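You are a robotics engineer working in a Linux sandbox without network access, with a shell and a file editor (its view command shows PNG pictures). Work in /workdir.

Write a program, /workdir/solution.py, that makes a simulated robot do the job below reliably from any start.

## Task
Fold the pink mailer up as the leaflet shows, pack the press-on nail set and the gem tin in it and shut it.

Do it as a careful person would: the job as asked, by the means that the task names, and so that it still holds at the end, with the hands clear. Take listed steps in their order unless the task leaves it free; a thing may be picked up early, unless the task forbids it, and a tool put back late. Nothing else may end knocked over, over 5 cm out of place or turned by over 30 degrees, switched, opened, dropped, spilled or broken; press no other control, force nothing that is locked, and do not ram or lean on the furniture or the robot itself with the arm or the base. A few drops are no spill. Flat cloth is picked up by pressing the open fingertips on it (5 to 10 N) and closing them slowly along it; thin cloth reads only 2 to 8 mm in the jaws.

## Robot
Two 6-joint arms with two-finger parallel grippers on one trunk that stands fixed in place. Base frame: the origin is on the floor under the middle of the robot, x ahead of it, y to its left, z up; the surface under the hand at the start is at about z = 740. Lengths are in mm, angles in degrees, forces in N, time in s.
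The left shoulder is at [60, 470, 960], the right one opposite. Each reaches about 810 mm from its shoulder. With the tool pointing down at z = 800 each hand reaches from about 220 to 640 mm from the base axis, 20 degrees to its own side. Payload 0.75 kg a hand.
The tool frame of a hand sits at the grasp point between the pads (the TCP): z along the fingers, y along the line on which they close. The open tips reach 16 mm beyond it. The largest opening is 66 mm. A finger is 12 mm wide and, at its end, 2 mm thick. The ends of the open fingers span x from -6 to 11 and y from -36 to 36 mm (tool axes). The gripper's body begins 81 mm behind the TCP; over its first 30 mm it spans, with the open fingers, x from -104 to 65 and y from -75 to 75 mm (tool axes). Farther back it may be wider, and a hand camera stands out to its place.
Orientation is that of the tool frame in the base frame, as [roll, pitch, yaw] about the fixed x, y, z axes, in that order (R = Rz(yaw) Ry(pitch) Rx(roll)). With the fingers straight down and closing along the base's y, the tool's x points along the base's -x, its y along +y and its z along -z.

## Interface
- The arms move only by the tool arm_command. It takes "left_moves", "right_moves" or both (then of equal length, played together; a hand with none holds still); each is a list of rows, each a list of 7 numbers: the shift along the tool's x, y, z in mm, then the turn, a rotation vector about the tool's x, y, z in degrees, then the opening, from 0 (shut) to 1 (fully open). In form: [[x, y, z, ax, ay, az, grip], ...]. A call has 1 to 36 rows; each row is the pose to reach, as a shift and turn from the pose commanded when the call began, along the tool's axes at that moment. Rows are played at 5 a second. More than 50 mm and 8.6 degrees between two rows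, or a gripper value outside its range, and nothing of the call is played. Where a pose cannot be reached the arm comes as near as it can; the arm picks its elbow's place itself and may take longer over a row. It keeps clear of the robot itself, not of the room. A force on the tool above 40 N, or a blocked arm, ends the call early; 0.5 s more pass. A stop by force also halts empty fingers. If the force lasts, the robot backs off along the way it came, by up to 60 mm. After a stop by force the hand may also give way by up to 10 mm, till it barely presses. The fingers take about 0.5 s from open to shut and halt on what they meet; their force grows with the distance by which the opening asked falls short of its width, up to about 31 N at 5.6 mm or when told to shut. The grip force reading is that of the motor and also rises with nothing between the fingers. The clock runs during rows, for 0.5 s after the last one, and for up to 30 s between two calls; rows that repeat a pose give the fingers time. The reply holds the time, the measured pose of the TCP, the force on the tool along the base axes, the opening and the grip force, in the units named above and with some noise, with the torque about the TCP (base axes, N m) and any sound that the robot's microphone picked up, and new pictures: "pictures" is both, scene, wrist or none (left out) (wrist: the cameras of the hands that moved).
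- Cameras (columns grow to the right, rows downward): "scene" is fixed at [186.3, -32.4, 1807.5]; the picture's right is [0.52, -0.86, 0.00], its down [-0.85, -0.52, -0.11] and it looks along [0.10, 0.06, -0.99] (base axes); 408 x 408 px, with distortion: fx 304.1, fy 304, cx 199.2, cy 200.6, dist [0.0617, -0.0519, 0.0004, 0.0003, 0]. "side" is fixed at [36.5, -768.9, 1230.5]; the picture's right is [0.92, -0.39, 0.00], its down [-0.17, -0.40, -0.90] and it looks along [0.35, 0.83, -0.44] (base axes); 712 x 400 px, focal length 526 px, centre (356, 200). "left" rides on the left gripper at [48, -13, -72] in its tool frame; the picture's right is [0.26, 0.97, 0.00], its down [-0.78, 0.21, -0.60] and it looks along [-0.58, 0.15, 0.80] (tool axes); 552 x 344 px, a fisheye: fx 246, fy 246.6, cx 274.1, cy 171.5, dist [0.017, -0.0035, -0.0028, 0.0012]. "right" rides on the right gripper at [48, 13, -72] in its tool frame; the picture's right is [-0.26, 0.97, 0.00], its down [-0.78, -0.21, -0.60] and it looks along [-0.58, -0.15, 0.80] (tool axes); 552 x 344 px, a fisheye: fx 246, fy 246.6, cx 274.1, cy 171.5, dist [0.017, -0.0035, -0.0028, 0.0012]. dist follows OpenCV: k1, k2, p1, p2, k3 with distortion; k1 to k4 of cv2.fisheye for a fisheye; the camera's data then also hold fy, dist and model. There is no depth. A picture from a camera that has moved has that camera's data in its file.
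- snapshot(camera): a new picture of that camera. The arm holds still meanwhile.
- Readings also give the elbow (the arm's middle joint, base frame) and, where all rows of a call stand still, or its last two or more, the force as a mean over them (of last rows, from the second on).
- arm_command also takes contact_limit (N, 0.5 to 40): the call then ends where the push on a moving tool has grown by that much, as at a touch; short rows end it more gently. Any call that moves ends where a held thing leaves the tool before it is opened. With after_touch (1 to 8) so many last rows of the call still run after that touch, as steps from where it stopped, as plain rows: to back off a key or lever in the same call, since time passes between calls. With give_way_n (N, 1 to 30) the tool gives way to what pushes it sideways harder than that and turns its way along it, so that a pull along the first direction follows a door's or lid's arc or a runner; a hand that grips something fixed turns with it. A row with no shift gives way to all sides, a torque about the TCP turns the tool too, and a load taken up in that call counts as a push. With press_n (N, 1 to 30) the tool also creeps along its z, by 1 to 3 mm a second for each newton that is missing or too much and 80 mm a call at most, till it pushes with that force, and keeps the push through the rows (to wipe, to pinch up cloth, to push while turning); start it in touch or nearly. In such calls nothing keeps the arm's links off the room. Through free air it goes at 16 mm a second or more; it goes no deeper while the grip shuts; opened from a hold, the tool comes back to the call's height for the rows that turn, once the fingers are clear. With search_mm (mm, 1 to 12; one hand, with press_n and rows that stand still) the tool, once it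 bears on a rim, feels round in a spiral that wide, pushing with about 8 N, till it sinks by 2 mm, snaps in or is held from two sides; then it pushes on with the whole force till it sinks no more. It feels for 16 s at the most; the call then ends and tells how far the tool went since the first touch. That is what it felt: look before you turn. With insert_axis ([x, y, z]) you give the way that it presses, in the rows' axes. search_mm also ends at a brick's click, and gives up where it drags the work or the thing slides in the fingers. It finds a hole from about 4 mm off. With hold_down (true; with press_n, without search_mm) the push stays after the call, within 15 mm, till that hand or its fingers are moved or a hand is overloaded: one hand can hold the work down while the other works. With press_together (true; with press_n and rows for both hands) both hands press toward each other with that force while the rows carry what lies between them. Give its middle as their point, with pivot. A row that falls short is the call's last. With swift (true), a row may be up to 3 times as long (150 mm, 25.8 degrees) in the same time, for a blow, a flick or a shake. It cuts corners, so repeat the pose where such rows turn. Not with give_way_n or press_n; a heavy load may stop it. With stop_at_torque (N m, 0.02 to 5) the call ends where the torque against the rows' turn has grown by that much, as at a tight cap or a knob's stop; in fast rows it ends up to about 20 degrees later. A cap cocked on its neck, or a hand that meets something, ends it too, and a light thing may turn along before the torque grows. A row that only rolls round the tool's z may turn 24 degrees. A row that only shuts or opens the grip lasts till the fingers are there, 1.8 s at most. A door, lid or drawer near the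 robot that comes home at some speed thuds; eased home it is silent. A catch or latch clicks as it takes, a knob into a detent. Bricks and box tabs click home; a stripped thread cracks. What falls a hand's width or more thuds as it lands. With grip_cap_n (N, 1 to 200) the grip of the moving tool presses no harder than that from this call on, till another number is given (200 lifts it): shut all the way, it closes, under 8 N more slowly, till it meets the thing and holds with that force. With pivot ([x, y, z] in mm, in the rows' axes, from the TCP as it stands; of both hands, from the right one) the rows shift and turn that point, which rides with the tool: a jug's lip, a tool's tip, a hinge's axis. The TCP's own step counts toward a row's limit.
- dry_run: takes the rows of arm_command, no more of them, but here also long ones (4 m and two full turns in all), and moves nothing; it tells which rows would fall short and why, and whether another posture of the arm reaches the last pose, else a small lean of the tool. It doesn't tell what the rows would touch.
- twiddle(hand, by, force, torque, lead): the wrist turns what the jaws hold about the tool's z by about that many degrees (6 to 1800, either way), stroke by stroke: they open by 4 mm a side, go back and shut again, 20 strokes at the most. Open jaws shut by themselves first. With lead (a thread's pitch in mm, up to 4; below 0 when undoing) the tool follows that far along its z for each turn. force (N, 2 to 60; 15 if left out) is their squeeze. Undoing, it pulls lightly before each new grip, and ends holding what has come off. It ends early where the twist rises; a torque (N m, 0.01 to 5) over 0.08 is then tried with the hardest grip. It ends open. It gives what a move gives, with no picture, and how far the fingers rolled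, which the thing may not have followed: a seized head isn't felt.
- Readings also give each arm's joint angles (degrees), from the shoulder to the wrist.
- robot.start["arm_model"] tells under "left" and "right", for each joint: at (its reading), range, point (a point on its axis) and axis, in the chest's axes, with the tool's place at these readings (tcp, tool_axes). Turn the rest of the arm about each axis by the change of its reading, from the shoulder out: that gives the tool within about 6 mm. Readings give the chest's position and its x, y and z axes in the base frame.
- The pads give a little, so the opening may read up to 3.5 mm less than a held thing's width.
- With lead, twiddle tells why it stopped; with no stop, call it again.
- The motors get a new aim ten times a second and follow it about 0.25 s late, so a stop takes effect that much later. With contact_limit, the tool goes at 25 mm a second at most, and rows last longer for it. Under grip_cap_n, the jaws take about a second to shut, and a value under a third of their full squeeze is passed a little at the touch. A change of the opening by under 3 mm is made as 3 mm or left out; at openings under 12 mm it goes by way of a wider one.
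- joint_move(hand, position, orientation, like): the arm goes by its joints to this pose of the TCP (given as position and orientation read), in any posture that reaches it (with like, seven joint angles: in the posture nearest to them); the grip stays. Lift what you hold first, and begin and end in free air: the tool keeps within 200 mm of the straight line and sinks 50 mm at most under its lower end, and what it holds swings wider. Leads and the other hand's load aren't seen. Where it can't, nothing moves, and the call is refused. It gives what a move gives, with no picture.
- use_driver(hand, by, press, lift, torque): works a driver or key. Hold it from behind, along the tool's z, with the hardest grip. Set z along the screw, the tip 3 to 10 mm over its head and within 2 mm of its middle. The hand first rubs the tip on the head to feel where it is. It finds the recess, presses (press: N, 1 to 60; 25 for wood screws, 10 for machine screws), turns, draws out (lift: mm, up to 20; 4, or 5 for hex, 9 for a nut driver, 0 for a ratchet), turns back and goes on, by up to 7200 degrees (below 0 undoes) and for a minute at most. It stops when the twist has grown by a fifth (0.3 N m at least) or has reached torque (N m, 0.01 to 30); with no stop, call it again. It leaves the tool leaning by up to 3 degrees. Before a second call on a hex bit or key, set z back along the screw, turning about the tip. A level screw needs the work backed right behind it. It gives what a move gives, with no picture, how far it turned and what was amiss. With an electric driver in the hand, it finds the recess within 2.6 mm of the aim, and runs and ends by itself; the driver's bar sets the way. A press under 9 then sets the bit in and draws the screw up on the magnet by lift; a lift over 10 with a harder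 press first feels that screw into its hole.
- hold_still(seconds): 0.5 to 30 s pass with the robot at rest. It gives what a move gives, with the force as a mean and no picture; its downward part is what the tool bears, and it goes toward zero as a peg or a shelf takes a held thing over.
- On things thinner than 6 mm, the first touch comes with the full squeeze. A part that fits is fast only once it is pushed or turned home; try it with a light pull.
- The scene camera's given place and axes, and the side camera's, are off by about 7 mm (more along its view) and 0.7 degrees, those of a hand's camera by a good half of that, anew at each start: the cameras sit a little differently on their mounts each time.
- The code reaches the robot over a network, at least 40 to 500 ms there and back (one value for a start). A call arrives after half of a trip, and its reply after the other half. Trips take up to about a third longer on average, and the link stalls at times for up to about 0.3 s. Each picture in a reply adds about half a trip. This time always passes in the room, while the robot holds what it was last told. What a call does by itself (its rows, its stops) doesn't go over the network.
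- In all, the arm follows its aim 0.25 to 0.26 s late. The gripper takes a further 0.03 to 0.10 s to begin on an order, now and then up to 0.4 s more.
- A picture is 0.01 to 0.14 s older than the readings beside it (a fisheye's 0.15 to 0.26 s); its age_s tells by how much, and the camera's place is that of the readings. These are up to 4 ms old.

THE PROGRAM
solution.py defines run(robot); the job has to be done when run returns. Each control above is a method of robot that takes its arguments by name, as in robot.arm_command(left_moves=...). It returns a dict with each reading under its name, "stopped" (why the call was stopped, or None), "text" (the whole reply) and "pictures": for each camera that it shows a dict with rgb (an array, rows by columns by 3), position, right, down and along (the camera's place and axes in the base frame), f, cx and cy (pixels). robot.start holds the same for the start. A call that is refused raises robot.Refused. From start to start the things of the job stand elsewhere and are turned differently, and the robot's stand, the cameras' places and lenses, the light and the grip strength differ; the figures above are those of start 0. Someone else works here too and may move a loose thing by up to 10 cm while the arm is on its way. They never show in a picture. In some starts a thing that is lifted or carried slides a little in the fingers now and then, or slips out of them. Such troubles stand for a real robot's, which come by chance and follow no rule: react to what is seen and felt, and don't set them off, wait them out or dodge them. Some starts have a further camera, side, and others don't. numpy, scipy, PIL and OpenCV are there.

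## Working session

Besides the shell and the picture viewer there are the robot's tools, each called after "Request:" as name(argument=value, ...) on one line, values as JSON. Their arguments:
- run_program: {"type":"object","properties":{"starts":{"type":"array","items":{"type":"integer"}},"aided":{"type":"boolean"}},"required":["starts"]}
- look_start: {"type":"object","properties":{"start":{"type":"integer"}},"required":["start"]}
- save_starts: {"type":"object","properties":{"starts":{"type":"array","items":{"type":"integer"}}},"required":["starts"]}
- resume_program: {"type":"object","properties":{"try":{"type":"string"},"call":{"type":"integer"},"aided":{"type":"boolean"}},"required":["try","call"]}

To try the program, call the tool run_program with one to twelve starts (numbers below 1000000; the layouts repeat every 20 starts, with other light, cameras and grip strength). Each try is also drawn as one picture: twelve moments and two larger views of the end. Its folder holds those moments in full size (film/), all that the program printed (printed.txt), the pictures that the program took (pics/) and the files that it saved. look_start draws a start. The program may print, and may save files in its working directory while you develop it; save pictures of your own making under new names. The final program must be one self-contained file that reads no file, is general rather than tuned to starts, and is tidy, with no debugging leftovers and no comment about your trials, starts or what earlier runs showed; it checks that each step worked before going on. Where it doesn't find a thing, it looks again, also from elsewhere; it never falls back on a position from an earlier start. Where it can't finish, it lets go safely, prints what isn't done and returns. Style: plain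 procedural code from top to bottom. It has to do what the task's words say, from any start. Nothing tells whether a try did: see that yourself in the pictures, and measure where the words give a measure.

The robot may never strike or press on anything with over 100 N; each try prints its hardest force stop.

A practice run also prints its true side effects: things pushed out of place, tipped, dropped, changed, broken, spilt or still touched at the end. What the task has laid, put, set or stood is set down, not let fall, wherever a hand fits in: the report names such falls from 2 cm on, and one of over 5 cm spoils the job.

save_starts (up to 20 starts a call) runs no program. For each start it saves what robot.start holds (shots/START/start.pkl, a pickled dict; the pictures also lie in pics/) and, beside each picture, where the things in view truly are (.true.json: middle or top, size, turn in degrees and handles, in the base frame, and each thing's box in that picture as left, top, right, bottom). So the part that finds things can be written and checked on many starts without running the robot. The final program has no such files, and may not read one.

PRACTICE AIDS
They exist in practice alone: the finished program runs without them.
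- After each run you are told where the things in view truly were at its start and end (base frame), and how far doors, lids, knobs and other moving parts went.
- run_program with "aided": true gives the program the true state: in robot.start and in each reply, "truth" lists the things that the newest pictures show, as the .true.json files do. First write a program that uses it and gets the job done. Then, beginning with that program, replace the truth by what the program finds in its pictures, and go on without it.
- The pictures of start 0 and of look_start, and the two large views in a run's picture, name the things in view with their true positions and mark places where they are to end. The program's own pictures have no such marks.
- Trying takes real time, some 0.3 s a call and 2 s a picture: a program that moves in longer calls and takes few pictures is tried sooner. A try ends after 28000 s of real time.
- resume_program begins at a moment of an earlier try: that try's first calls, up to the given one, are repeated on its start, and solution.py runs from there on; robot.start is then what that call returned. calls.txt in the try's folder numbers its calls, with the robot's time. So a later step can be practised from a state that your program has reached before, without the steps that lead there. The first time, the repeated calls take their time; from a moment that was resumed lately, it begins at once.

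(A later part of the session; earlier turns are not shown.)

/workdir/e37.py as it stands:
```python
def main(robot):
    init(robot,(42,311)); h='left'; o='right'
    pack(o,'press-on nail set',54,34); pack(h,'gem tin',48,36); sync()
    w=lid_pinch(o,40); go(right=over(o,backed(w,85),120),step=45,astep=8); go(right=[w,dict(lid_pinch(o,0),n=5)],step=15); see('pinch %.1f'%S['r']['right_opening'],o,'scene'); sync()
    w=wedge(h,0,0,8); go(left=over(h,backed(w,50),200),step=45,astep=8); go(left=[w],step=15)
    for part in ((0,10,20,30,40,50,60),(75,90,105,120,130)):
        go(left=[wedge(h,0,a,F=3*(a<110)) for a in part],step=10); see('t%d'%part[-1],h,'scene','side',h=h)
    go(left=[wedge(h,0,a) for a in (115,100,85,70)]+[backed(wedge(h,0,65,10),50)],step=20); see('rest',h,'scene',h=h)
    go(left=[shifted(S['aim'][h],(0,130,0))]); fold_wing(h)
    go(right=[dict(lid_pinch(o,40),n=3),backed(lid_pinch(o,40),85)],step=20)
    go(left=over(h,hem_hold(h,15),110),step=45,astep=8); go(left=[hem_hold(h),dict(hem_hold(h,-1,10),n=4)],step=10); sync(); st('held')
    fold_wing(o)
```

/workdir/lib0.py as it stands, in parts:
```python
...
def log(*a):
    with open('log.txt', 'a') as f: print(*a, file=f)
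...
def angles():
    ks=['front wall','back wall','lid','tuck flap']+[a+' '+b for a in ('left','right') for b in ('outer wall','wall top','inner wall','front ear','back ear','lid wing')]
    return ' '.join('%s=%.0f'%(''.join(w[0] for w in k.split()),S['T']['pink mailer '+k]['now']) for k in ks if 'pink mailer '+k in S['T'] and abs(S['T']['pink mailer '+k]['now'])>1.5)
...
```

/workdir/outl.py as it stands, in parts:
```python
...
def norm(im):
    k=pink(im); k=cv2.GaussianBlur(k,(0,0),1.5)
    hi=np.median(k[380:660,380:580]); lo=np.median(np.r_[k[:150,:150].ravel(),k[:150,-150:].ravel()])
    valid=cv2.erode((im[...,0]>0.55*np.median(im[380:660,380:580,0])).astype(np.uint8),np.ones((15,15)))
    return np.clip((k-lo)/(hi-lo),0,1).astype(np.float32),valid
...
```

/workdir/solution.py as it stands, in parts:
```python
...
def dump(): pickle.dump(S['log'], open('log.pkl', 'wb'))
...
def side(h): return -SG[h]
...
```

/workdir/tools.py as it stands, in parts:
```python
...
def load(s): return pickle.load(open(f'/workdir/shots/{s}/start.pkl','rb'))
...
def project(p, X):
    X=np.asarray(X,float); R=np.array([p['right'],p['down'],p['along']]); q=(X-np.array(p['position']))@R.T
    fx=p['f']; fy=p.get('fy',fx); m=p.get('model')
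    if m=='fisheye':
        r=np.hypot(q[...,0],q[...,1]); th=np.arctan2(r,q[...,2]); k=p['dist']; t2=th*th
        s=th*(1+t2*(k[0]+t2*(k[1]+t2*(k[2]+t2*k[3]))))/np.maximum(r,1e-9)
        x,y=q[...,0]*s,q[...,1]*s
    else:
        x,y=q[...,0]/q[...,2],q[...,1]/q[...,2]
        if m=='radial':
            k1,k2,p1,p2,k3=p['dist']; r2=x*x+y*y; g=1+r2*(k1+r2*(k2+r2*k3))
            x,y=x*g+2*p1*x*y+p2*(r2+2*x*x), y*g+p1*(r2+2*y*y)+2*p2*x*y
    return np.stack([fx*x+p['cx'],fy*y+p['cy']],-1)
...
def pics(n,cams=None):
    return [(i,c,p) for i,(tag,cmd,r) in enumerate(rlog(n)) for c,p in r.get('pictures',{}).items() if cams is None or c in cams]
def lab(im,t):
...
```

View /workdir/v/a.png

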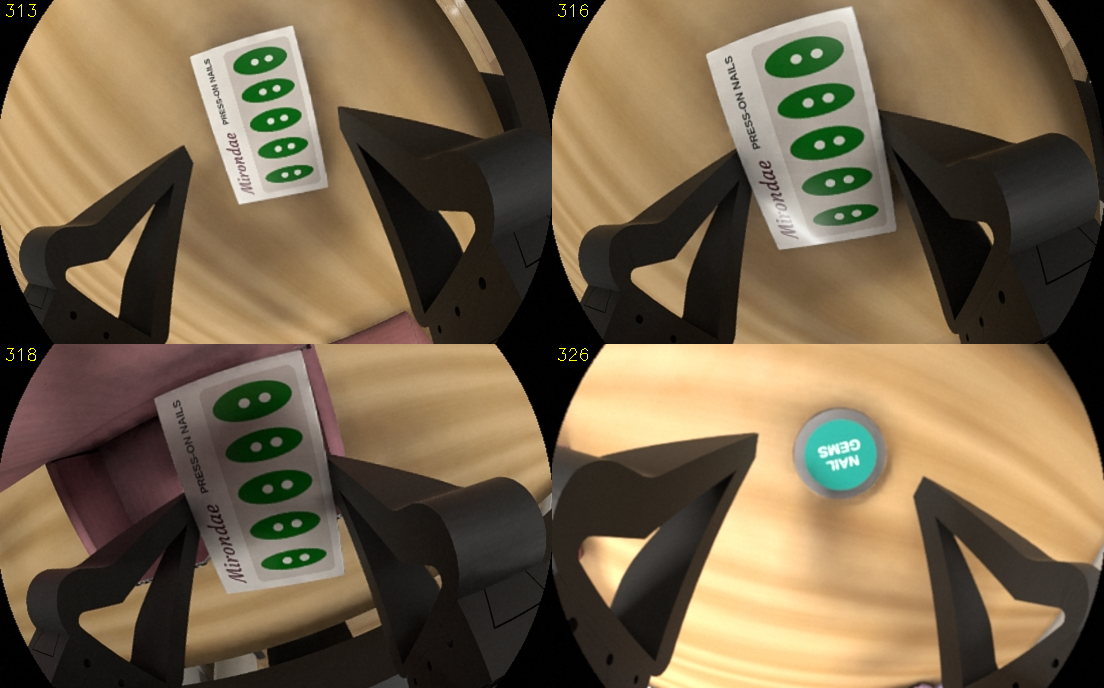

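```bash
mkdir -p /workdir/src && cd /workdir/src && cat > a_core.py <<'E'
"""Folds the pink mailer as its leaflet shows, packs the nail set and the gem tin in it and shuts it.

Lengths are in mm, angles in degrees and forces in N. The mailer's frame has its origin under the middle of its
floor, x toward the lid, y to the left and z up. One hand holds the card down while the other folds; as the card
springs back, each crease is bent well past its final angle.
"""
import itertools

import cv2
import numpy as np
from scipy.linalg import block_diag
from scipy.ndimage import map_coordinates
from scipy.spatial.transform import Rotation

TABLE = 740
HANDS = ('left', 'right')
OTHER = {'left': 'right', 'right': 'left'}
SIDE = {'left': 1, 'right': -1}
TRIES = 4
S = {}


class Stopped(Exception):
    """A move was cut short."""


class Unfinished(Exception):
    """A part of the job can't be done."""


# ---------------------------------------------------------------- geometry

def V(*values):
    return np.array(values, float)


def cs(angle):
    return np.cos(np.radians(angle)), np.sin(np.radians(angle))


def Rx(angle):
    c, s = cs(angle)
    return np.array([[1, 0, 0], [0, c, -s], [0, s, c]])


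def Ry(angle):
    c, s = cs(angle)
    return np.array([[c, 0, s], [0, 1, 0], [-s, 0, c]])


def Rz(angle):
    c, s = cs(angle)
    return np.array([[c, -s, 0], [s, c, 0], [0, 0, 1]])


def turn(vector):
    return cv2.Rodrigues(np.radians(V(*vector)))[0]


def turn_between(R0, R1):
    return Rotation.from_matrix(R0.T @ R1).as_rotvec(degrees=True)


def ramp(x, *knots):
    """The broken line through the (x, value) knots, at x."""
    return np.interp(x, *zip(*knots))


def sweep(first, last, step):
    return np.linspace(first, last, int(abs(last - first) / step) + 2)


# ---------------------------------------------------------------- the arms

TIPS = V(4, 0, 18)                                  # the point between the fingertips, in the tool's frame
STIFFNESS = V(85, 265, 227, 78, 60, 15)             # N m per radian at each joint
FRICTION = V(0.3, 0.6, 0.45, 0.25, 0.25, 0.3)       # how far each joint trails its command
SAG = V(0, -0.25, 0.15, 0, 0, 0)
MIDDLE = V(380, 0, TABLE)


def shoulder(hand):
    return V(60, 470 * SIDE[hand], 960.2)


def chain(hand, q):
    """The tool's place and turn, and a point on each joint's axis and those axes."""
    s, base = -SIDE[hand], shoulder(hand)
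    waist = Rz(s * q[0])
    upper = waist @ Ry(q[1])
    lower = upper @ Ry(q[2])
    rolled = lower @ Rz(s * q[3])
    R = rolled @ Ry(q[4]) @ Rz(s * q[5])
    elbow = base + upper @ V(59.55, 0, 300)
    wrist = elbow + lower[:, 2] * 300
    axes = [V(0, 0, s), waist[:, 1], waist[:, 1], s * lower[:, 2], rolled[:, 1], s * R[:, 2]]
    return wrist + R[:, 2] * 199.75, R, np.array([base, base, elbow, wrist, wrist, wrist]), np.array(axes)


def joints(hand, p, R):
    s, w = -SIDE[hand], p - R[:, 2] * 199.75 - shoulder(hand)
    upper, crank = np.hypot(59.55, 300), np.arctan2(59.55, 300)
    bend = np.arccos(np.clip((w @ w - upper ** 2 - 300 ** 2) / (600 * upper), -1, 1))
    rise = np.arctan2(np.hypot(w[0], w[1]), w[2]) - np.arctan2(300 * np.sin(bend), upper + 300 * np.cos(bend))
    waist = np.arctan2(w[1], w[0])
    M = (Rz(np.degrees(waist)) @ Ry(np.degrees(rise + bend))).T @ R
    return np.degrees([s * waist, rise - crank, bend + crank, s * np.arctan2(M[1, 2], M[0, 2]),
                       np.arccos(np.clip(M[2, 2], -1, 1)), s * np.arctan2(M[2, 1], -M[2, 0])])


def errors(fit, camera):
    """A camera's turn and shift on its mount, then its arm's turn and shift as a whole and the joints' offsets."""
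    return V(*[fit[camera, i] for i in range(18)])


def true_pose(hand, q, fit):
    e = errors(fit, hand)
    p, R = chain(hand, q + e[12:])[:2]
    B = turn(e[6:9])
    return B @ (p - MIDDLE) + MIDDLE + e[9:12], B @ R


def joints_for(hand, aim):
    """The joint readings at which the fingertips are truly where the aim says."""
    e = errors(S['fit'], hand)
    B = turn(e[6:9])
    return joints(hand, B.T @ (aim['p'] - aim['R'] @ TIPS - MIDDLE - e[9:12]) + MIDDLE, B.T @ aim['R']) - e[12:]


def read_pose(hand):
    reply = S['reply']
    return V(*reply[hand + '_position']), Rotation.from_euler('xyz', reply[hand + '_orientation'], True).as_matrix()


# ---------------------------------------------------------------- the mailer

def mirrored(points):
    return [(x, -y) for x, y in points[::-1]]


def blank_panels():
    """For each panel of the flat blank: its parent, a point on its crease, the crease's axis and its outline."""
    across = {'floor': (None, 0, 0, [(-51.5, 88.3), (51.5, 88.3)]),
              'front': ('floor', -51.5, 1, [(-102, 3), (-111, 13), (-111, 84), (-51.5, 84)]),
              'back': ('floor', 51.5, -1, [(51.5, 84), (110.7, 84)]),
              'lid': ('back', 110.7, -1, [(110.7, 77), (210, 77)]),
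              'tuck': ('lid', 210, -1, [(210, 72.5), (243, 72.5), (254, 69), (260.5, 60), (263, 50)])}
    ear = [(55, 85), (107.5, 85), (107.5, 108), (93, 133), (55, 133)]
    along = {'front ear': ('front', 85, [(-x, y) for x, y in ear[::-1]]),
             'back ear': ('back', 85, ear),
             'outer wall': ('floor', 88.3, [(-52.5, 88.3), (52.5, 88.3), (52.5, 147.2), (-52.5, 147.2)]),
             'wall top': ('outer wall', 147.2, [(-50, 147.2), (50, 147.2), (50, 154.1), (-50, 154.1)]),
             'inner wall': ('wall top', 154.1, [(-48.5, 154.1), (48.5, 154.1), (45.5, 212), (-45.5, 212)]),
             'wing': ('lid', 77, [(112, 77), (202, 77), (201, 82), (184.5, 127.5), (160, 127.5), (151, 125.3),
                                  (133, 112.5), (123.5, 103), (113, 82)])}
    panels = {name: (parent, V(x, 0, 1.5), V(0, way, 0), (half + mirrored(half))[::-1])
              for name, (parent, x, way, half) in across.items()}
    for hand, (name, (parent, y, outline)) in itertools.product(HANDS, along.items()):
        s = SIDE[hand]
        panels[f'{hand} {name}'] = (parent if parent in across else f'{hand} {parent}', V(0, s * y, 1.5), V(s, 0, 0),
                                    outline if s > 0 else mirrored(outline))
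    return panels


def blank_edges():
    """Points along the panels' outlines: where they lie, the way out of the panel, and the panel's number."""
    rows = []
    for number, (_, _, _, outline) in enumerate(PANELS.values()):
        for a, b in zip(np.array(outline), np.roll(outline, -1, 0)):
            length = np.linalg.norm(b - a)
            for u in np.linspace(0, 1, int(length / 6) + 1, endpoint=False):
                rows.append([*(a + (b - a) * u), 1.5, (b - a)[1] / length, (a - b)[0] / length, 0, number, u > 0])
    rows = np.array(rows)
    return rows[:, :3], rows[:, 3:6], rows[:, 6].astype(int), rows[:, 7] > 0


PANELS = blank_panels()
EDGE, EDGE_OUT, EDGE_PANEL, EDGE_STRAIGHT = blank_edges()
UPRIGHT = {'front': 90, 'back': 90}


def frames(folds):
    """The turn and shift that take each panel from the flat blank to its place at these fold angles."""
    found = {}
    for name, (parent, crease, axis, _) in PANELS.items():
        R0, t0 = found.get(parent, (np.eye(3), np.zeros(3)))
        R = turn(axis * folds.get(name, 0))
        found[name] = R0 @ R, R0 @ (crease - R @ crease) + t0
    return found


def on(name, folds, point):
    """Where a point of the flat blank comes to lie with its panel, and the panel's inward normal."""
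    R, t = frames(folds)[name]
    return R @ V(*point) + t, R[:, 2]


def placing(fit):
    return Rz(fit['yaw']), V(fit['x'], fit['y'], TABLE)


def outline(fit):
    """The edge points in the base frame, with the way out of their panel and its normal."""
    MR, Mt = placing(fit)
    R, t = (np.array(part) for part in zip(*frames(fit).values()))
    R, t = (MR @ R)[EDGE_PANEL], (t @ MR.T + Mt)[EDGE_PANEL]
    return np.einsum('nij,nj->ni', R, EDGE) + t, np.einsum('nij,nj->ni', R, EDGE_OUT), R[:, :, 2]


E
cat > b_see.py <<'E'
# ---------------------------------------------------------------- seeing

PLAY = {'scene': V(0.03, 0.03, 0.03, 0.3, 0.3, 0.3), 'left': V(0.2, 0.2, 0.2, 0.7, 0.7, 0.7),
        'right': V(0.2, 0.2, 0.2, 0.7, 0.7, 0.7)}


def given_pose(picture):
    axes = np.c_[picture['right'], picture['down'], picture['along']]
    return Rotation.from_matrix(axes).as_matrix(), V(*picture['position'])


def camera_pose(view, fit, nudge=np.zeros(6)):
    camera = view['camera']
    R, t = view['given']
    if camera in HANDS:
        p, tool = true_pose(camera, view['joints'], fit)
        R, t = tool @ S['mount'][camera][0], p + tool @ S['mount'][camera][1]
    e = errors(fit, camera)[:6] + nudge
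    return R @ turn(e[:3]), t + R @ e[3:]


def project(view, pose, points):
    x, y, z = ((points - pose[1]) @ pose[0]).T
    if view.get('model') == 'fisheye':
        r = np.hypot(x, y) + 1e-9
        angle = np.minimum(np.arctan2(r, z), 1.7)
        scale = angle * np.polyval([*view['dist'][::-1], 1], angle ** 2) / r
        u, v = x * scale, y * scale
    else:
        k1, k2, p1, p2, k3 = view.get('dist', np.zeros(5))
        x, y = x / z, y / z
        r2 = x * x + y * y
        scale = np.polyval([k3, k2, k1, 1], np.minimum(r2, 1.5))
        u, v = x * scale + 2 * p1 * x * y + p2 * (r2 + 2 * x * x), y * scale + p1 * (r2 + 2 * y * y) + 2 * p2 * x * y
    return np.c_[view['f'] * u + view['cx'], view.get('fy', view['f']) * v + view['cy']]


def from_above(view, image, middle, half, pitch, z=TABLE):
    """The image laid on the level plane at z, rows along x and columns along y, and the places of its cells."""
    steps = np.arange(-(half // pitch), half // pitch + 1) * pitch
    places = np.stack(np.meshgrid(middle[0] + steps, middle[1] + steps, [z], indexing='ij'), -1)[:, :, 0]
    pixels = project(view, camera_pose(view, S['fit']), places.reshape(-1, 3)).reshape(len(steps), -1, 2)
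    return cv2.remap(image.astype(np.float32), pixels.astype(np.float32), None, cv2.INTER_LINEAR), places[..., :2]


def make_view(camera, picture):
    """A picture with its colours told relative to the table's. Pink runs from -1 (table) to 1; 0 is neither."""
    view = dict(picture, camera=camera, given=given_pose(picture))
    if camera in HANDS:
        R = view['given'][0] @ S['mount'][camera][0].T
        view['joints'] = joints(camera, view['given'][1] - R @ S['mount'][camera][1], R)
    r, g, b = cv2.split(cv2.GaussianBlur(picture['rgb'].astype(np.float32), (0, 0), 0.6) + 4)
    colour = np.dstack([np.log(r / g), np.log(b / g), np.maximum(r, g)])
    top = from_above(view, colour, (440, 0), 420, 10)[0][20:-20].reshape(-1, 3)
    top = top[top[:, 2] > 0.5 * np.percentile(top[:, 2], 95)]
    wood = np.median(top[top[:, 1] <= np.percentile(top[:, 1], 10) + 0.08], 0)
    red, blue, light = colour[..., 0] - wood[0], colour[..., 1] - wood[1], colour[..., 2] / wood[2]
    grey = red - 0.29 * blue < -0.11
    pink = np.clip((blue + 0.7 * red) / 0.23 - 1, -1, 1) * (~grey & (light > 0.3))
    return dict(view, pink=pink, white=grey & (light > 0.6), red=red, blue=blue, light=light)


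def take(camera):
    return make_view(camera, S['robot'].snapshot(camera=camera)['pictures'][camera])


def cover(view, pixels):
    """The part of the picture that the mailer covers, given its edge points' pixels."""
    mask = np.zeros(view['pink'].shape, np.uint8)
    corners = np.round(pixels * 16).astype(np.int32)
    for number in range(len(PANELS)):
        cv2.fillPoly(mask, [corners[EDGE_PANEL == number]], 1, shift=4)
    return mask


def covered(view, fit):
    return cover(view, project(view, camera_pose(view, fit), outline(fit)[0]))


def pink_edges(view, fit, nudge, reach):
    """The edge points on the mailer's silhouette where pink ends within reach: that pixel and the way out there."""
    pose = camera_pose(view, fit, nudge)
    points, out, normal = outline(fit)
    pixels = project(view, pose, points)
    way = (project(view, pose, points + np.cross(normal, out)) - pixels)[:, ::-1] * (1, -1)
    way /= np.linalg.norm(way, axis=1, keepdims=True) + 1e-9
    way *= np.sign(np.sum(way * (project(view, pose, points + out) - pixels), 1, keepdims=True))

    def along(image, offsets):
        places = pixels[:, None] + way[:, None] * offsets[:, None]
        return map_coordinates(image, [places[..., 1], places[..., 0]], order=1)

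    mask = along(cover(view, pixels).astype(np.float32), V(-2.5, 2.5, 5))
    rim = EDGE_STRAIGHT & (mask[:, 0] > 0.5) & (mask[:, 1:].max(1) < 0.5)
    offsets = np.arange(-reach, reach + 0.1, 0.5)
    profile = along(view['pink'], np.arange(-reach - 3, reach + 3.1, 0.5))
    drop = np.lib.stride_tricks.sliding_window_view(profile, 13, 1) @ np.sign(6 - np.arange(13)) / 6
    best = (drop - 0.4 * abs(offsets) / reach).argmax(1)
    peak = drop[np.arange(len(drop)), best]
    weight = np.clip(drop - 0.75 * peak[:, None], 0, None) * (abs(offsets - offsets[best, None]) < 3) + 1e-12
    found = np.flatnonzero(rim & (peak > 1.15))
    shift = weight @ offsets / weight.sum(1)

    # where the card's cut edge is turned away from the camera, the nearer face bounds the pink
    sight = pose[1] - points
    face = 1.5 * normal * (np.sign(np.sum(sight * normal, 1)) * (np.sum(sight * out, 1) < 0))[:, None]
    shift -= np.sum(way * (project(view, pose, points + face) - pixels), 1)
    return found, (pixels + way * shift[:, None])[found], way[found]


def refine(views, names, spread, reaches):
    """Changes the named values, whose covariance is spread, till the mailer's silhouette lies on the pink edges.

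    Gives the new fit, its covariance and the share of the edges found that it explains."""
    n = len(names)
    prior = block_diag(np.linalg.inv(spread), *[np.diag(PLAY[view['camera']] ** -2) for view in views])
    change = np.zeros(len(prior))

    def changed(d):
        return {**S['fit'], **{name: S['fit'][name] + d[i] for i, name in enumerate(names)}}, d[n:].reshape(-1, 6)

    def misfit(d):
        fit, nudges = changed(d)
        points = outline(fit)[0]
        return np.concatenate([np.sum((project(view, camera_pose(view, fit, nudge), points[found]) - pixels) * way, 1)
                               for view, nudge, (found, pixels, way) in zip(views, nudges, edges)])

    for reach in reaches:
        fit, nudges = changed(change)
        edges = [pink_edges(view, fit, nudge, reach) for view, nudge in zip(views, nudges)]
        miss = misfit(change)
        slope = np.array([misfit(change + d) - miss for d in 0.01 * np.eye(len(change))]).T / 0.01
        left = miss
        for _ in range(5):
            weight = 0.25 / (max(0.8, reach / 5) ** 2 + left ** 2)
            knowledge = slope.T @ (slope * weight[:, None]) + prior
            step = -np.linalg.solve(knowledge, slope.T @ (weight * miss) + prior @ change)
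            left = miss + slope @ step
        change += step
    return changed(change)[0], np.linalg.inv(knowledge)[:n, :n], np.sum(abs(left) < 1.5)


def doubt(views, fit):
    """How much of what the mailer should cover is seen to be bare table."""
    seen = np.concatenate([view['pink'][covered(view, fit) > 0] for view in views])
    return (np.sum(seen < -0.3) + 1) / (np.sum(abs(seen) > 0.3) + 1)


def search(view):
    """Finds the mailer, folded as it is, anywhere on the table."""
    seen, places = from_above(view, view['pink'], MIDDLE, 560, 4)
    options = []
    for yaw in range(-180, 180, 4):
        guess = dict(S['fit'], yaw=yaw)
        shape = from_above(view, covered(view, guess), (guess['x'], guess['y']), 280, 4)[0]
        _, score, _, (column, row) = cv2.minMaxLoc(cv2.matchTemplate(seen, shape, cv2.TM_CCORR))
        options.append((score, *places[row + len(shape) // 2, column + len(shape) // 2], yaw))
    S['fit'].update(zip(('x', 'y', 'yaw'), max(options)[1:]))


def scan(views, name, expected):
    """Sets a fold to the angle at which the mailer covers the most pink, leaning to the expected one."""
    def merit(angle):
        fit = {**S['fit'], name: angle}
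        return sum(view['pink'][covered(view, fit) > 0].sum() for view in views) - abs(angle - expected)

    S['fit'][name] = max([expected, *range(-60 if 'ear' in name else 0, 125, 4)], key=merit)


def measure(views, expected):
    """Updates the mailer's place and folds; expected holds the folds that were worked on."""
    S['fit'].update(expected)
    S['bent'] += [name for name in expected if name not in S['bent']]
    names = ['x', 'y', 'yaw', *S['bent']]
    spread = np.diag(V(8, 8, 3, *[8 if name in expected else 3 for name in S['bent']]) ** 2)
    before = dict(S['fit'])
    for _ in range(2):
        S['fit'] = refine(views, names[:3], spread[:3, :3], (12, 6))[0]
        for name in [*expected] * min(2, len(expected)):
            scan(views, name, expected[name])
        S['fit'] = refine(views, names, spread, (8, 4, 3, 3))[0]
        if doubt(views, S['fit']) < 0.08:
            return True
        S['fit'] = dict(before)
        search(views[0])
    S['fit'] = before
    return False


def find_item(view, item, near, within, top=TABLE + 17):
    """The middle of an item's top and the heading of its long side, or None."""
    pitch = 2 if view['camera'] == 'scene' else 1
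    teal = view['blue'] > 0.12 - 0.1 * view['red'] * (item == 'nail set')
    mark = (view['red'] < -0.5) & (view['light'] > 0.08) & (teal == (item == 'gem tin'))
    layers, places = from_above(view, np.dstack([mark, view['white']]), near, within, pitch, top)
    mark = cv2.morphologyEx((layers[..., 0] > 0.5).astype(np.uint8), cv2.MORPH_OPEN, np.ones((4 // pitch,) * 2))
    count, labels = cv2.connectedComponents(cv2.dilate(mark, np.ones((16 // pitch,) * 2)))
    for label in sorted(range(1, count), key=lambda k: -mark[labels == k].sum()):
        cells = places[(labels == label) & (mark > 0)]
        values, vectors = np.linalg.eigh(np.cov(cells.T) if len(cells) > 2 else np.eye(2))
        across, along = vectors.T
        ends = np.percentile(cells @ vectors, (1, 99), axis=0)
        width, length = ends[1] - ends[0]
        middle = vectors @ ends.mean(0)
        if item == 'gem tin' and 26 < width and length < 48:
            return middle, 0
        if item == 'nail set' and 14 < width < 36 and 56 < length < 84:
            offset = (places - middle) @ across
            beside = layers[..., 1] * (abs((places - middle) @ along) < 40) * (abs(offset) < 36)
            return middle + 6 * across * np.sign(np.sum(beside * offset)), np.degrees(np.arctan2(along[1], along[0]))
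    return None


E
cd .. && python - <<'E'
from tools import *
exec(open('src/a_core.py').read()+open('src/b_see.py').read())
np.set_printoptions(precision=1,suppress=True,linewidth=200)
import time
for n,(par,c,ax,o) in PANELS.items():
    o=np.array(o); a=np.sum(o[:,0]*np.roll(o[:,1],-1)-o[:,1]*np.roll(o[:,0],-1))
    if a<0: print('cw',n)
print(len(EDGE))
from tools import load as ld, truth as tr
for s in range(20):
    st=ld(s); S['reply']=st; S['fit']={**{(c,i):0. for c in ('scene',)+HANDS for i in range(18)},'x':380,'y':0,'yaw':0}; S['bent']=[]
    S['mount']={}
    for h in HANDS:
        p,R=read_pose(h); Rc,t=given_pose(st['pictures'][h]); S['mount'][h]=(R.T@Rc,R.T@(t-p))
    t0=time.time(); v=make_view('scene',st['pictures']['scene']); search(v); t1=time.time(); ok=measure([v],{}); T=tr(s); m=T['pink mailer']; f=S['fit']
    o=[]
    for k,it in (('gem tin','gem tin'),('press-on nail set','nail set')):
        r=find_item(v,it,(380,0),540); o.append(None if r is None else (r[0]-T[k]['centre'][:2],round((r[1]-T[k]['yaw']+90)%180-90)*(it!='gem tin')))
    print(s,ok,V(f['x'],f['y'],f['yaw'])-[*m['centre'][:2],m['yaw']+90],'%.3f'%doubt([v],f),'%.1f %.1f'%(t1-t0,time.time()-t1),o,v.get('model'))
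print(st['pictures']['left']['right'].tolist())
E
```

```text
927
0 True [ 3.7 14.4  0.4] 0.004 0.3 0.1 [(array([ 5., 17.]), 0), None] radial
1 True [-8.6 -9.4 -0.2] 0.002 0.3 0.1 [(array([-7.1, -6.9]), 0), None] radial
2 True [ 2.1  2.8 -1.1] 0.001 0.3 0.1 [(array([ 8.6, 10.3]), 0), (array([1.4, 2.5]), -2)] radial
3 True [-14.4  -2.4  -1. ] 0.003 0.3 0.1 [(array([-9.5,  0. ]), 0), (array([-17.8,  -0.1]), -2)] radial
4 True [ -7.  -16.6   0.8] 0.003 0.3 0.1 [(array([ -7.2, -14.5]), 0), (array([ -3.3, -16.9]), 1)] radial
5 True [14.8  1.3 -0.3] 0.001 0.3 0.1 [(array([17.5,  3.8]), 0), None] radial
6 True [ 6.  11.1  0.3] 0.003 0.3 0.1 [(array([ 9.8, 11.9]), 0), None] radial
7 True [-0.6  0.9  1.2] 0.007 0.3 0.1 [(array([-0.1,  1.8]), 0), (array([7.5, 1.5]), -2)] radial
8 True [ 9.9 -9.8 -0.1] 0.002 0.3 0.1 [None, (array([12.2, -7.3]), -1)] radial
9 True [ 0.4 19.9 -0.2] 0.001 0.3 0.1 [(array([ 3.3, 23.1]), 0), (array([ 2.2, 18.2]), -5)] radial
10 True [-9.2 -5.2 -0.1] 0.017 0.3 0.1 [(array([-6. , -6.1]), 0), (array([-6.8,  0.4]), -1)] radial
11 True [-7.6 10.   0.6] 0.005 0.3 0.1 [(array([-7.5, 11.8]), 0), None] radial
12 True [10.3  1.7 -0.2] 0.002 0.4 0.1 [(array([13.2,  3.9]), 0), None] radial
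13 True [-19.6  -1.   -0.5] 0.002 0.3 0.1 [(array([-16.1,   0.2]), 0), None] radial
14 True [2.2 6.3 0.3] 0.003 0.3 0.1 [(array([ 5.1, 10.6]), 0), None] radial
15 True [-0.4  1.8 -0.5] 0.002 0.3 0.1 [(array([4.5, 5.9]), 0), (array([-2.1,  0.6]), -2)] radial
16 True [-12.6  -6.1  -0.4] 0.008 0.3 0.1 [(array([-9.9, -6.3]), 0), None] radial
17 True [-6.5  4.7 -0.3] 0.011 0.3 0.1 [(array([-3.9,  5.2]), 0), None] radial
18 True [-8.1 -1.8  1.2] 0.004 0.3 0.1 [(array([-9.9, -0.2]), 0), (array([-0.8, -2. ]), 0)] radial
19 True [-6.3  1.9  0.5] 0.001 0.3 0.1 [(array([-7.3,  5.3]), 0), None] radial
[-0.2529, 0.9675, 0.0116]<string>:407: RuntimeWarning: overflow encountered in scalar negative
```

```bash
cd /workdir/src && sed -i 's/key=lambda k: -mark\[labels == k\].sum()/key=lambda k: mark[labels == k].sum(), reverse=True/' b_see.py && cat > c_move.py <<'E'
# ---------------------------------------------------------------- moving

def lean(hand, tilt, spin, heading=90):
    """The tool's turn with the fingers leaning inward from the hand's side. At spin 0 the camera is nearest to
    the robot, at 90 it is on the outside."""
    c, s = cs(-SIDE[hand] * heading)
    return turn(tilt * V(s, -c, 0)) @ Rz(-SIDE[hand] * spin) @ Ry(180)


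def aim_at(p, R, gap=0, force=(0, 0, 0)):
    """An aim in the base frame: the point between the fingertips, the tool's turn, the opening and the push."""
    return {'p': V(*p), 'R': R, 'gap': gap, 'force': V(*force), 'finger': 0, 'rows': 0, 'stuck': False}


def at(p, R, gap=0, force=(0, 0, 0), finger=(0, 0, 0)):
    """An aim in the mailer's frame. With finger, p is the tip of the finger that lies that way."""
    MR, Mt = placing(S['fit'])
    which = np.sign(R[:, 1] @ finger)
    return dict(aim_at(MR @ (V(*p) - R[:, 1] * which * gap / 2) + Mt, MR @ R, gap, MR @ V(*force)), finger=which)


def shifted(aim, x=0, y=0, z=0):
    return aim_at(aim['p'] + Rz(S['fit']['yaw']) @ V(x, y, z), aim['R'], aim['gap'])


def backed(aim, distance):
    return aim_at(aim['p'] - aim['R'][:, 2] * distance, aim['R'], aim['gap'])


def slowly(aim, rows):
    return dict(aim, rows=rows)


def tip_height(hand):
    p, R = true_pose(hand, joints(hand, *read_pose(hand)), S['fit'])
    return (p + R @ (TIPS + V(0, S['aim'][hand]['finger'] * S['reply'][hand + '_opening'] / 2, 0)))[2] - TABLE


def adopt(hand):
    """Takes the hand's measured pose as its aim."""
    S['told'][hand] = read_pose(hand)
    S['joints'][hand] = joints(hand, *read_pose(hand))
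    p, R = true_pose(hand, S['joints'][hand], S['fit'])
    S['aim'][hand] = aim_at(p + R @ TIPS, R, S['aim'][hand]['gap'])


def split(hand, aims, step, swing):
    """The way through the aims, one aim a row."""
    a, way = S['aim'][hand], []
    for b in aims:
        rotation = turn_between(a['R'], b['R'])
        needs = np.linalg.norm([(b['p'] - a['p']) / step, rotation / swing, (b['force'] - a['force']) / 3], axis=1)
        for u in np.linspace(0, 1, (b['rows'] or int(needs.max()) + 1) + 1)[1:]:
            way.append(dict(b, R=a['R'] @ turn(rotation * u),
                            **{key: a[key] + (b[key] - a[key]) * u for key in ('p', 'gap', 'force')}))
        a = b
    return way


def command(hand, aim):
    """The pose to command, beyond the aim by the joints' friction and by what they yield to the push."""
    q = joints_for(hand, aim)
    if not aim['stuck']:
        S['drag'][hand] = np.clip(S['drag'][hand] + (q - S['joints'][hand]) / 0.4, -1, 1)
    S['joints'][hand], S['aim'][hand] = q, aim
    p, R, points, axes = chain(hand, q)
    touch = p + R @ (TIPS + V(0, aim['finger'] * aim['gap'] / 2, 0))
    torque = np.sum(axes * np.cross((touch - points) / 1000, aim['force']), 1)
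    return (*chain(hand, q + S['drag'][hand] * FRICTION + SAG + np.degrees(torque / STIFFNESS))[:2], aim['gap'])


def bridge(a, b):
    """Rows from the poses a to the poses b, each within the limits of a row."""
    rotation = {hand: turn_between(a[hand][1], b[hand][1]) for hand in HANDS}
    count = max(max(np.linalg.norm(b[hand][0] - a[hand][0]) / 49, np.linalg.norm(rotation[hand]) / 8.4)
                for hand in HANDS)
    return [{hand: (a[hand][0] + (b[hand][0] - a[hand][0]) * u, a[hand][1] @ turn(rotation[hand] * u), b[hand][2])
             for hand in HANDS} for u in np.linspace(0, 1, int(count) + 2)[1:]]


def go(plans, step=30, swing=7, carrying=False, **options):
    """Takes each hand in plans through its list of aims; the other keeps its place and its push."""
    ways = {hand: split(hand, plans.get(hand, [slowly(S['aim'][hand], 1)]), step, swing) for hand in HANDS}
    path = [{hand: command(hand, way[min(i, len(way) - 1)]) for hand, way in ways.items()}
            for i in range(max(map(len, ways.values())))]
    while path:
        rows, sources = [], []
        for i, poses in enumerate(path):
            rows += bridge(rows[-1] if rows else S['told'], poses)
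            sources += [i] * (len(rows) - len(sources))
        moves = {}
        for hand in HANDS:
            (p0, R0), part = S['told'][hand], [row[hand] for row in rows[:36]]
            if hand in plans or np.linalg.norm(part[-1][0] - p0) > 0.2:
                moves[hand + '_moves'] = [[*map(float, [*R0.T @ (p - p0), *turn_between(R0, R), np.clip(gap / 66, 0, 1)])]
                                          for p, R, gap in part]
                S['told'][hand] = part[-1][:2]
        reply = S['reply'] = S['robot'].arm_command(pictures='none', **moves, **options)
        S['clicks'] += reply['text'].count('heard: click')
        if not reply['stopped']:
            path = path[sources[36]:] if len(rows) > 36 else []
        elif 'left the tool' in reply['stopped'] and not carrying:
            # card that slides out of a pinch counts as a lost load
            S['told'] = {hand: read_pose(hand) for hand in HANDS}
            path = path[sources[int(reply['stopped'].split('row ')[1].split()[0]) - 1]:]
        else:
            for hand in HANDS:
                adopt(hand)
            raise Stopped(reply['stopped'])


def move(hand, aims, step=30, **options):
    go({hand: aims}, step, **options)


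def against(hand, aims, step, share):
    """Moves one hand while the holding hand bears a share of its sideways push."""
    holding = S['aim'][OTHER[hand]]
    way = [slowly(aim, 1) for aim in split(hand, aims, step, 6)]
    counter = [dict(holding, force=holding['force'] * V(0, 0, 1) - share * aim['force'] * V(1, 1, 0), rows=1)
               for aim in way]
    go({hand: way, OTHER[hand]: counter})


def route(hand, goal, height):
    """Up to height, across with the joints turning evenly, and down to the goal."""
    a, b = (shifted(aim, z=max(0, TABLE + height - aim['p'][2])) for aim in (S['aim'][hand], goal))
    qa, qb = joints_for(hand, a), joints_for(hand, b)
    way = [a]
    for u in np.linspace(0, 1, int(abs(qb - qa).max() / 7.5) + 2)[1:-1]:
        R = true_pose(hand, qa + (qb - qa) * u, S['fit'])[1]
        way.append(aim_at(a['p'] + (b['p'] - a['p']) * u, R, a['gap'] + (b['gap'] - a['gap']) * u))
    return way + [b, goal]


def travel(hand, goal, height, **options):
    go({hand: route(hand, goal, height)}, 45, 8.2, **options)


def outpost(hand):
    """The place beside the mailer from which a hand looks at it."""
    return at((0, 240 * SIDE[hand], 135), lean(hand, 15, 90), 66)


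def look(*hands, **expected):
    """Measures the mailer with the scene camera and from these hands' outposts."""
    expected = {name.replace('_', ' '): angle for name, angle in expected.items()}
    for extra in (0, 40, -40):
        if hands:
            go({hand: route(hand, shifted(outpost(hand), extra, 0, abs(extra)), 100) for hand in hands}, 45, 8.2)
        if measure([take(camera) for camera in ('scene', *hands)], expected):
            return
    raise Unfinished('the mailer is not to be seen')


def fold(name):
    return S['fit'].get(name, 0)


E
cat > d_prep.py <<'E'
# ---------------------------------------------------------------- getting ready

ITEMS = {'nail set': {'width': 54, 'reach': 52}, 'gem tin': {'width': 48, 'reach': 24}}
WORKPLACE = V(385, 0, 0)
# where a hand looks at the blank from: x, y on its own side, height, tilt and spin
VIEWPOINTS = [(400, 210, 140, 10, 90), (300, 110, 130, 25, 0), (380, 90, 130, 40, -90), (470, 130, 130, 25, 180),
              (420, 150, 130, 20, 135), (380, 230, 120, 18, 90), (320, 130, 90, 10, 45), (290, 90, 90, 42, 0),
              (370, 40, 100, 8, -90), (400, 70, 120, 62, -90), (450, 80, 90, 30, -135), (490, 80, 90, 50, 180),
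              (460, 70, 90, 14, 180)]


def begin(robot):
    S.update(robot=robot, reply=robot.start, clicks=0, bent=[], mount={}, told={}, joints={},
             drag={hand: np.zeros(6) for hand in HANDS}, aim={hand: {'gap': 66} for hand in HANDS},
             fit={'x': MIDDLE[0], 'y': 0, 'yaw': 0})
    scene = [0.5] * 3 + [5] * 3
    arm = [0.3] * 3 + [3] * 3 + [0.5] * 3 + [3] * 3 + [1.2] * 3 + [3] * 3
    S['unknown'] = ['x', 'y', 'yaw', *[('scene', i) for i in range(6)], *itertools.product(HANDS, range(18))]
    S['spread'] = np.diag(V(50, 50, 20, *scene, *arm, *arm) ** 2)
    S['fit'].update({key: 0 for key in itertools.product(('scene', *HANDS), range(18))})
    for hand in HANDS:
        (p, R), (axes, place) = read_pose(hand), given_pose(robot.start['pictures'][hand])
        S['mount'][hand] = R.T @ axes, R.T @ (place - p)
        adopt(hand)


def aside(hand):
    return aim_at((400, 400 * SIDE[hand], TABLE + 190), lean(hand, 0, 90), 66)


def stand_aside():
    go({hand: route(hand, aside(hand), 150) for hand in HANDS}, 45, 8.2)


def learn(view):
    """Lets one picture of the flat blank improve the mounting errors of the arms and cameras."""
    fit, spread, explained = refine([view], S['unknown'], S['spread'], (40, 25, 15, 8, 4, 3, 3))
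    good = explained > 40 and doubt([view], fit) < 0.05
    if good:
        S['fit'], S['spread'] = fit, spread
    return good


def calibrate(viewpoints):
    """Finds the flat blank and learns from it where the fingertips and the cameras truly are."""
    S['spread'][:3, :3] += np.diag(V(50, 50, 20) ** 2)
    stand_aside()
    for _ in range(TRIES):
        view = take('scene')
        search(view)
        if learn(view):
            break
    else:
        raise Unfinished('the flat mailer is not to be seen')
    offset = V(*np.clip([S['fit']['x'] - WORKPLACE[0], S['fit']['y']], (-20, -200), (20, 200)), TABLE)
    for hand in HANDS:
        s = SIDE[hand]
        for x, y, z, tilt, spin in viewpoints:
            travel(hand, aim_at(offset * V(1, s * offset[1] > 0, 1) + V(x, s * y, z), lean(hand, tilt, spin), 66), 80)
            learn(take(hand))
        travel(hand, aside(hand), 130)


def choose_workplace():
    """The pose nearest to the workplace at which the flat blank and the hand at its lid clear the leaflet."""
    view = take('scene')
    white, places = from_above(view, view['white'] & (view['light'] > 0.8), (700, 0), 360, 4)
    leaflet = places[cv2.erode((white > 0.5).astype(np.uint8), np.ones((3, 3))) > 0]
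    leaflet = leaflet[leaflet[:, 0] > 520]
    options = []
    for x, y, yaw, hand in itertools.product(range(385, 359, -5), range(-45, 46, 15), range(-12, 13, 4), HANDS):
        ahead, beside = ((leaflet - (x, y)) @ Rz(yaw)[:2, :2]).T
        beside = beside * SIDE[hand]
        room = ahead[(beside > -75) & (beside < 250)].min(initial=320) - 263
        cost = ((385 - x) / 12) ** 2 + (y / 25) ** 2 + (yaw / 7) ** 2 + max(0, 20 - room) ** 2 / 20 - room / 500
        options.append((cost, hand, x, y, yaw))
    _, hand, *pose = min(options)
    return hand, V(*pose)


def drag(pose):
    """Slides the mailer to the pose x, y, yaw with a fingertip on each of its flat side flaps."""
    def tips(x, y, yaw, z, push=0):
        return {hand: aim_at(V(x, y, TABLE + z) + Rz(yaw) @ V(0, 135 * SIDE[hand], 0), lean(hand, 38, 0), 0,
                             (0, 0, -push)) for hand in HANDS}

    for attempt in range(TRIES + 1):
        now = V(fold('x'), fold('y'), fold('yaw'))
        if np.all(abs(pose - now) < (6, 10, 3) * V(1 + attempt / 2)):
            return
        go({hand: route(hand, aim, 90) for hand, aim in tips(*now, 25).items()}, 45, 8.2)
        stages = [tips(*now, 4), tips(*now, 3, 7), *[tips(*(now + (pose - now) * u), 3, 7) for u in sweep(0, 1, 0.2)],
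                  tips(*pose, 4), tips(*pose, 25)]
        go({hand: [stage[hand] for stage in stages] for hand in HANDS}, 10)
        S['fit'].update(zip(('x', 'y', 'yaw'), pose))
        look(*HANDS)
    raise Unfinished('the mailer cannot be brought within reach')


E
cat > ../dev.py <<'E'


# ================================================================ development harness
import pickle, copy, glob, traceback, time
np.set_printoptions(precision=1, suppress=True, linewidth=200)
D = {'n': 0, 'log': [], 'T': {}, 'marks': []}
def log(*a):
    with open('log.txt', 'a') as f: print(*a, file=f)
def fm(v, d=0): return '(' + ' '.join('%.*f' % (d, x) for x in v) + ')'
TN = {'front': 'front wall', 'back': 'back wall', 'lid': 'lid', 'tuck': 'tuck flap'}
def tname(n): return 'pink mailer ' + TN.get(n, n.replace('wing', 'lid wing'))
def short(n): return ''.join(w[0] for w in n.split()) + ('i' if 'wing' in n else '')
def state(): return copy.deepcopy({k: v for k, v in S.items() if k not in ('robot', 'reply')})
class Spy:
    def __init__(s, robot): s.r = robot; s.start = robot.start; s.Refused = robot.Refused
    def __getattr__(s, name):
        def f(**kw):
            r = getattr(s.r, name)(**kw); D['n'] += 1
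            for t in r.get('truth') or []: D['T'][t['name']] = t
            D['log'].append((name, dict(n=D['n'], S=state(), kw=kw), r))
            if r.get('stopped'): log(D['n'], 'STOP', r['stopped'][:110])
            for l in r['text'].split('\n'):
                if 'out of reach' in l: log(D['n'], 'SHORT', l[:10], l[58:130]); break
                if 'heard' in l: log(D['n'], l)
            return r
        return f
def truth_line():
    T = D['T']; f = S['fit']; m = T.get('pink mailer')
    if not m: return fm([f['x'], f['y'], f['yaw']]) + ' ' + ' '.join('%s=%.0f' % (short(n), f[n]) for n in S['bent'])
    o = fm([f['x'], f['y'], f['yaw']]) + 'e' + fm([f['x'] - m['centre'][0], f['y'] - m['centre'][1], f['yaw'] - m['yaw'] - 90], 1) + (' TILT%d' % m['tilt'] if m['tilt'] else '')
    for n in PANELS:
        t = T.get(tname(n))
        if t and (abs(t['now'] - f.get(n, 0)) > 3 or n in D.get('show', ())): o += ' %s=%.0f/%.0f' % (short(n), f.get(n, 0), t['now'])
    return o
def wrap(name, after):
    inner = globals()[name]
    def f(*a, **k):
        r = inner(*a, **k); after(r, *a, **k); return r
    globals()[name] = f
def _measure(r, views, expected):
    D['show'] = list(expected); log(D['n'], 'see' if r else 'LOST', ''.join(v['camera'][0] for v in views), truth_line(), 'd%.2f' % doubt(views, S['fit']))
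def _learn(r, view):
    if not r or D.get('verbose'): log(D['n'], 'learn', view['camera'], r)
def _cal(r, *a):
    log(D['n'], 'cal', truth_line(), *[c[0] + fm(errors(S['fit'], c)[:6 if c == 'scene' else 18], 1) for c in ('scene',) + HANDS])
wrap('measure', _measure); wrap('learn', _learn); wrap('calibrate', _cal)
def mark(tag):
    D['marks'].append((tag, D['n'], state())); log(D['n'], '##', tag, 't=%.0f' % S['reply']['time'])
def restore(robot, run, n):
    d = pickle.load(open(glob.glob('/workdir/runs/%s/marks.pkl' % run)[0], 'rb'))
    S.update([m for m in d if m[1] == n][-1][2]); S['robot'] = robot; S['reply'] = robot.start; D['n'] = n
real_run = globals().get('run')
def run(robot):
    spy = Spy(robot); D['log'].append(('start', dict(n=0), robot.start))
    for t in robot.start.get('truth') or []: D['T'][t['name']] = t
    try: (globals().get('main') or real_run)(spy)
    except Exception: log(traceback.format_exc()[-900:])
    pickle.dump(D['log'], open('log.pkl', 'wb')); pickle.dump(D['marks'], open('marks.pkl', 'wb'))
E
cd .. && cat > mk <<'E'
#!/bin/sh
cat src/*.py dev.py $1 > solution.py
E
python - <<'E'
import glob
exec(''.join(open(f).read() for f in sorted(glob.glob('src/*.py'))))
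np.set_printoptions(precision=0,suppress=True,linewidth=200)
S['fit']={**{(c,i):0. for c in ('scene',)+HANDS for i in range(18)},'x':385,'y':0,'yaw':0}
h='right'
def chk(t,a):
    q=joints_for(h,a); p,R=true_pose(h,q,S['fit']); print(t,q,'%.0f'%np.linalg.norm(p+R@TIPS-a['p']),'wr %.0f'%np.linalg.norm(a['p']-a['R']@V(4,0,218)-shoulder(h)))
for v in VIEWPOINTS:
    x,y,z,t,sp=v; chk(v,aim_at((x+20,-y,740+z),lean(h,t,sp)))
chk('aside',aside(h)); chk('out',outpost(h))
for x,y,yaw in ((437,182,25),(394,128,45),(371,172,-20),(355,-54,34),(395,-107,-34),(382,-37,-53)):
    chk((x,y,yaw),aim_at(V(x,y,743)+Rz(yaw)@V(0,-135,0),lean(h,38,0)))
E
```

```text
(400, 210, 140, 10, 90) [ 32.  19.  96.  10.  60. -62.] 0 wr 446
(300, 110, 130, 25, 0) [ 45.  14. 111.  27.  40.  27.] 0 wr 391
(380, 90, 130, 40, -90) [ 35.  23. 103.  53.  41.  87.] 0 wr 421
(470, 130, 130, 25, 180) [  30.   33.   78.   26.   58. -162.] 0 wr 504
(420, 150, 130, 20, 135) [  33.   25.   91.   21.   55. -112.] 0 wr 466
(380, 230, 120, 18, 90) [ 27.  15. 109.  21.  50. -75.] 0 wr 398
(320, 130, 90, 10, 45) [ 47.  22. 102.   9.  48.  -3.] 0 wr 424
(290, 90, 90, 42, 0) [ 43.  19. 121.  76.  30. -23.] 0 wr 347
(370, 40, 100, 8, -90) [ 50.  39.  72.   6.  64. 138.] 0 wr 524
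(400, 70, 120, 62, -90) [ 30.  33. 105.  91.  50.  50.] 0 wr 415
(450, 80, 90, 30, -135) [ 34.  38.  81.  33.  48. 150.] 0 wr 497
(490, 80, 90, 50, 180) [ 27.  43.  80.  63.  50. 166.] 0 wr 499
(460, 70, 90, 14, 180) [  40.   45.   62.   12.   64. -144.] 0 wr 548
aside [ 12.   2. 110.   0.  68. -78.] 0 wr 395
out [ 29.  11. 111.  17.  52. -71.] 0 wr 391
(437, 182, 25) [42. 71. 36. 36. 51. 25.] 0 wr 592
(394, 128, 45) [40. 64. 50. 40. 46. 17.] 0 wr 571
(371, 172, -20) [55. 45. 90. 61. 24.  2.] 0 wr 468
(355, -54, 34) [ 24.  39. 105.  65.  38. -30.] 0 wr 414
(395, -107, -34) [ 24.  28. 134.  88.  34. -58.] 0 wr 292
(382, -37, -53) [ 45.  29. 129. 105.  27. -55.] 0 wr 311
```

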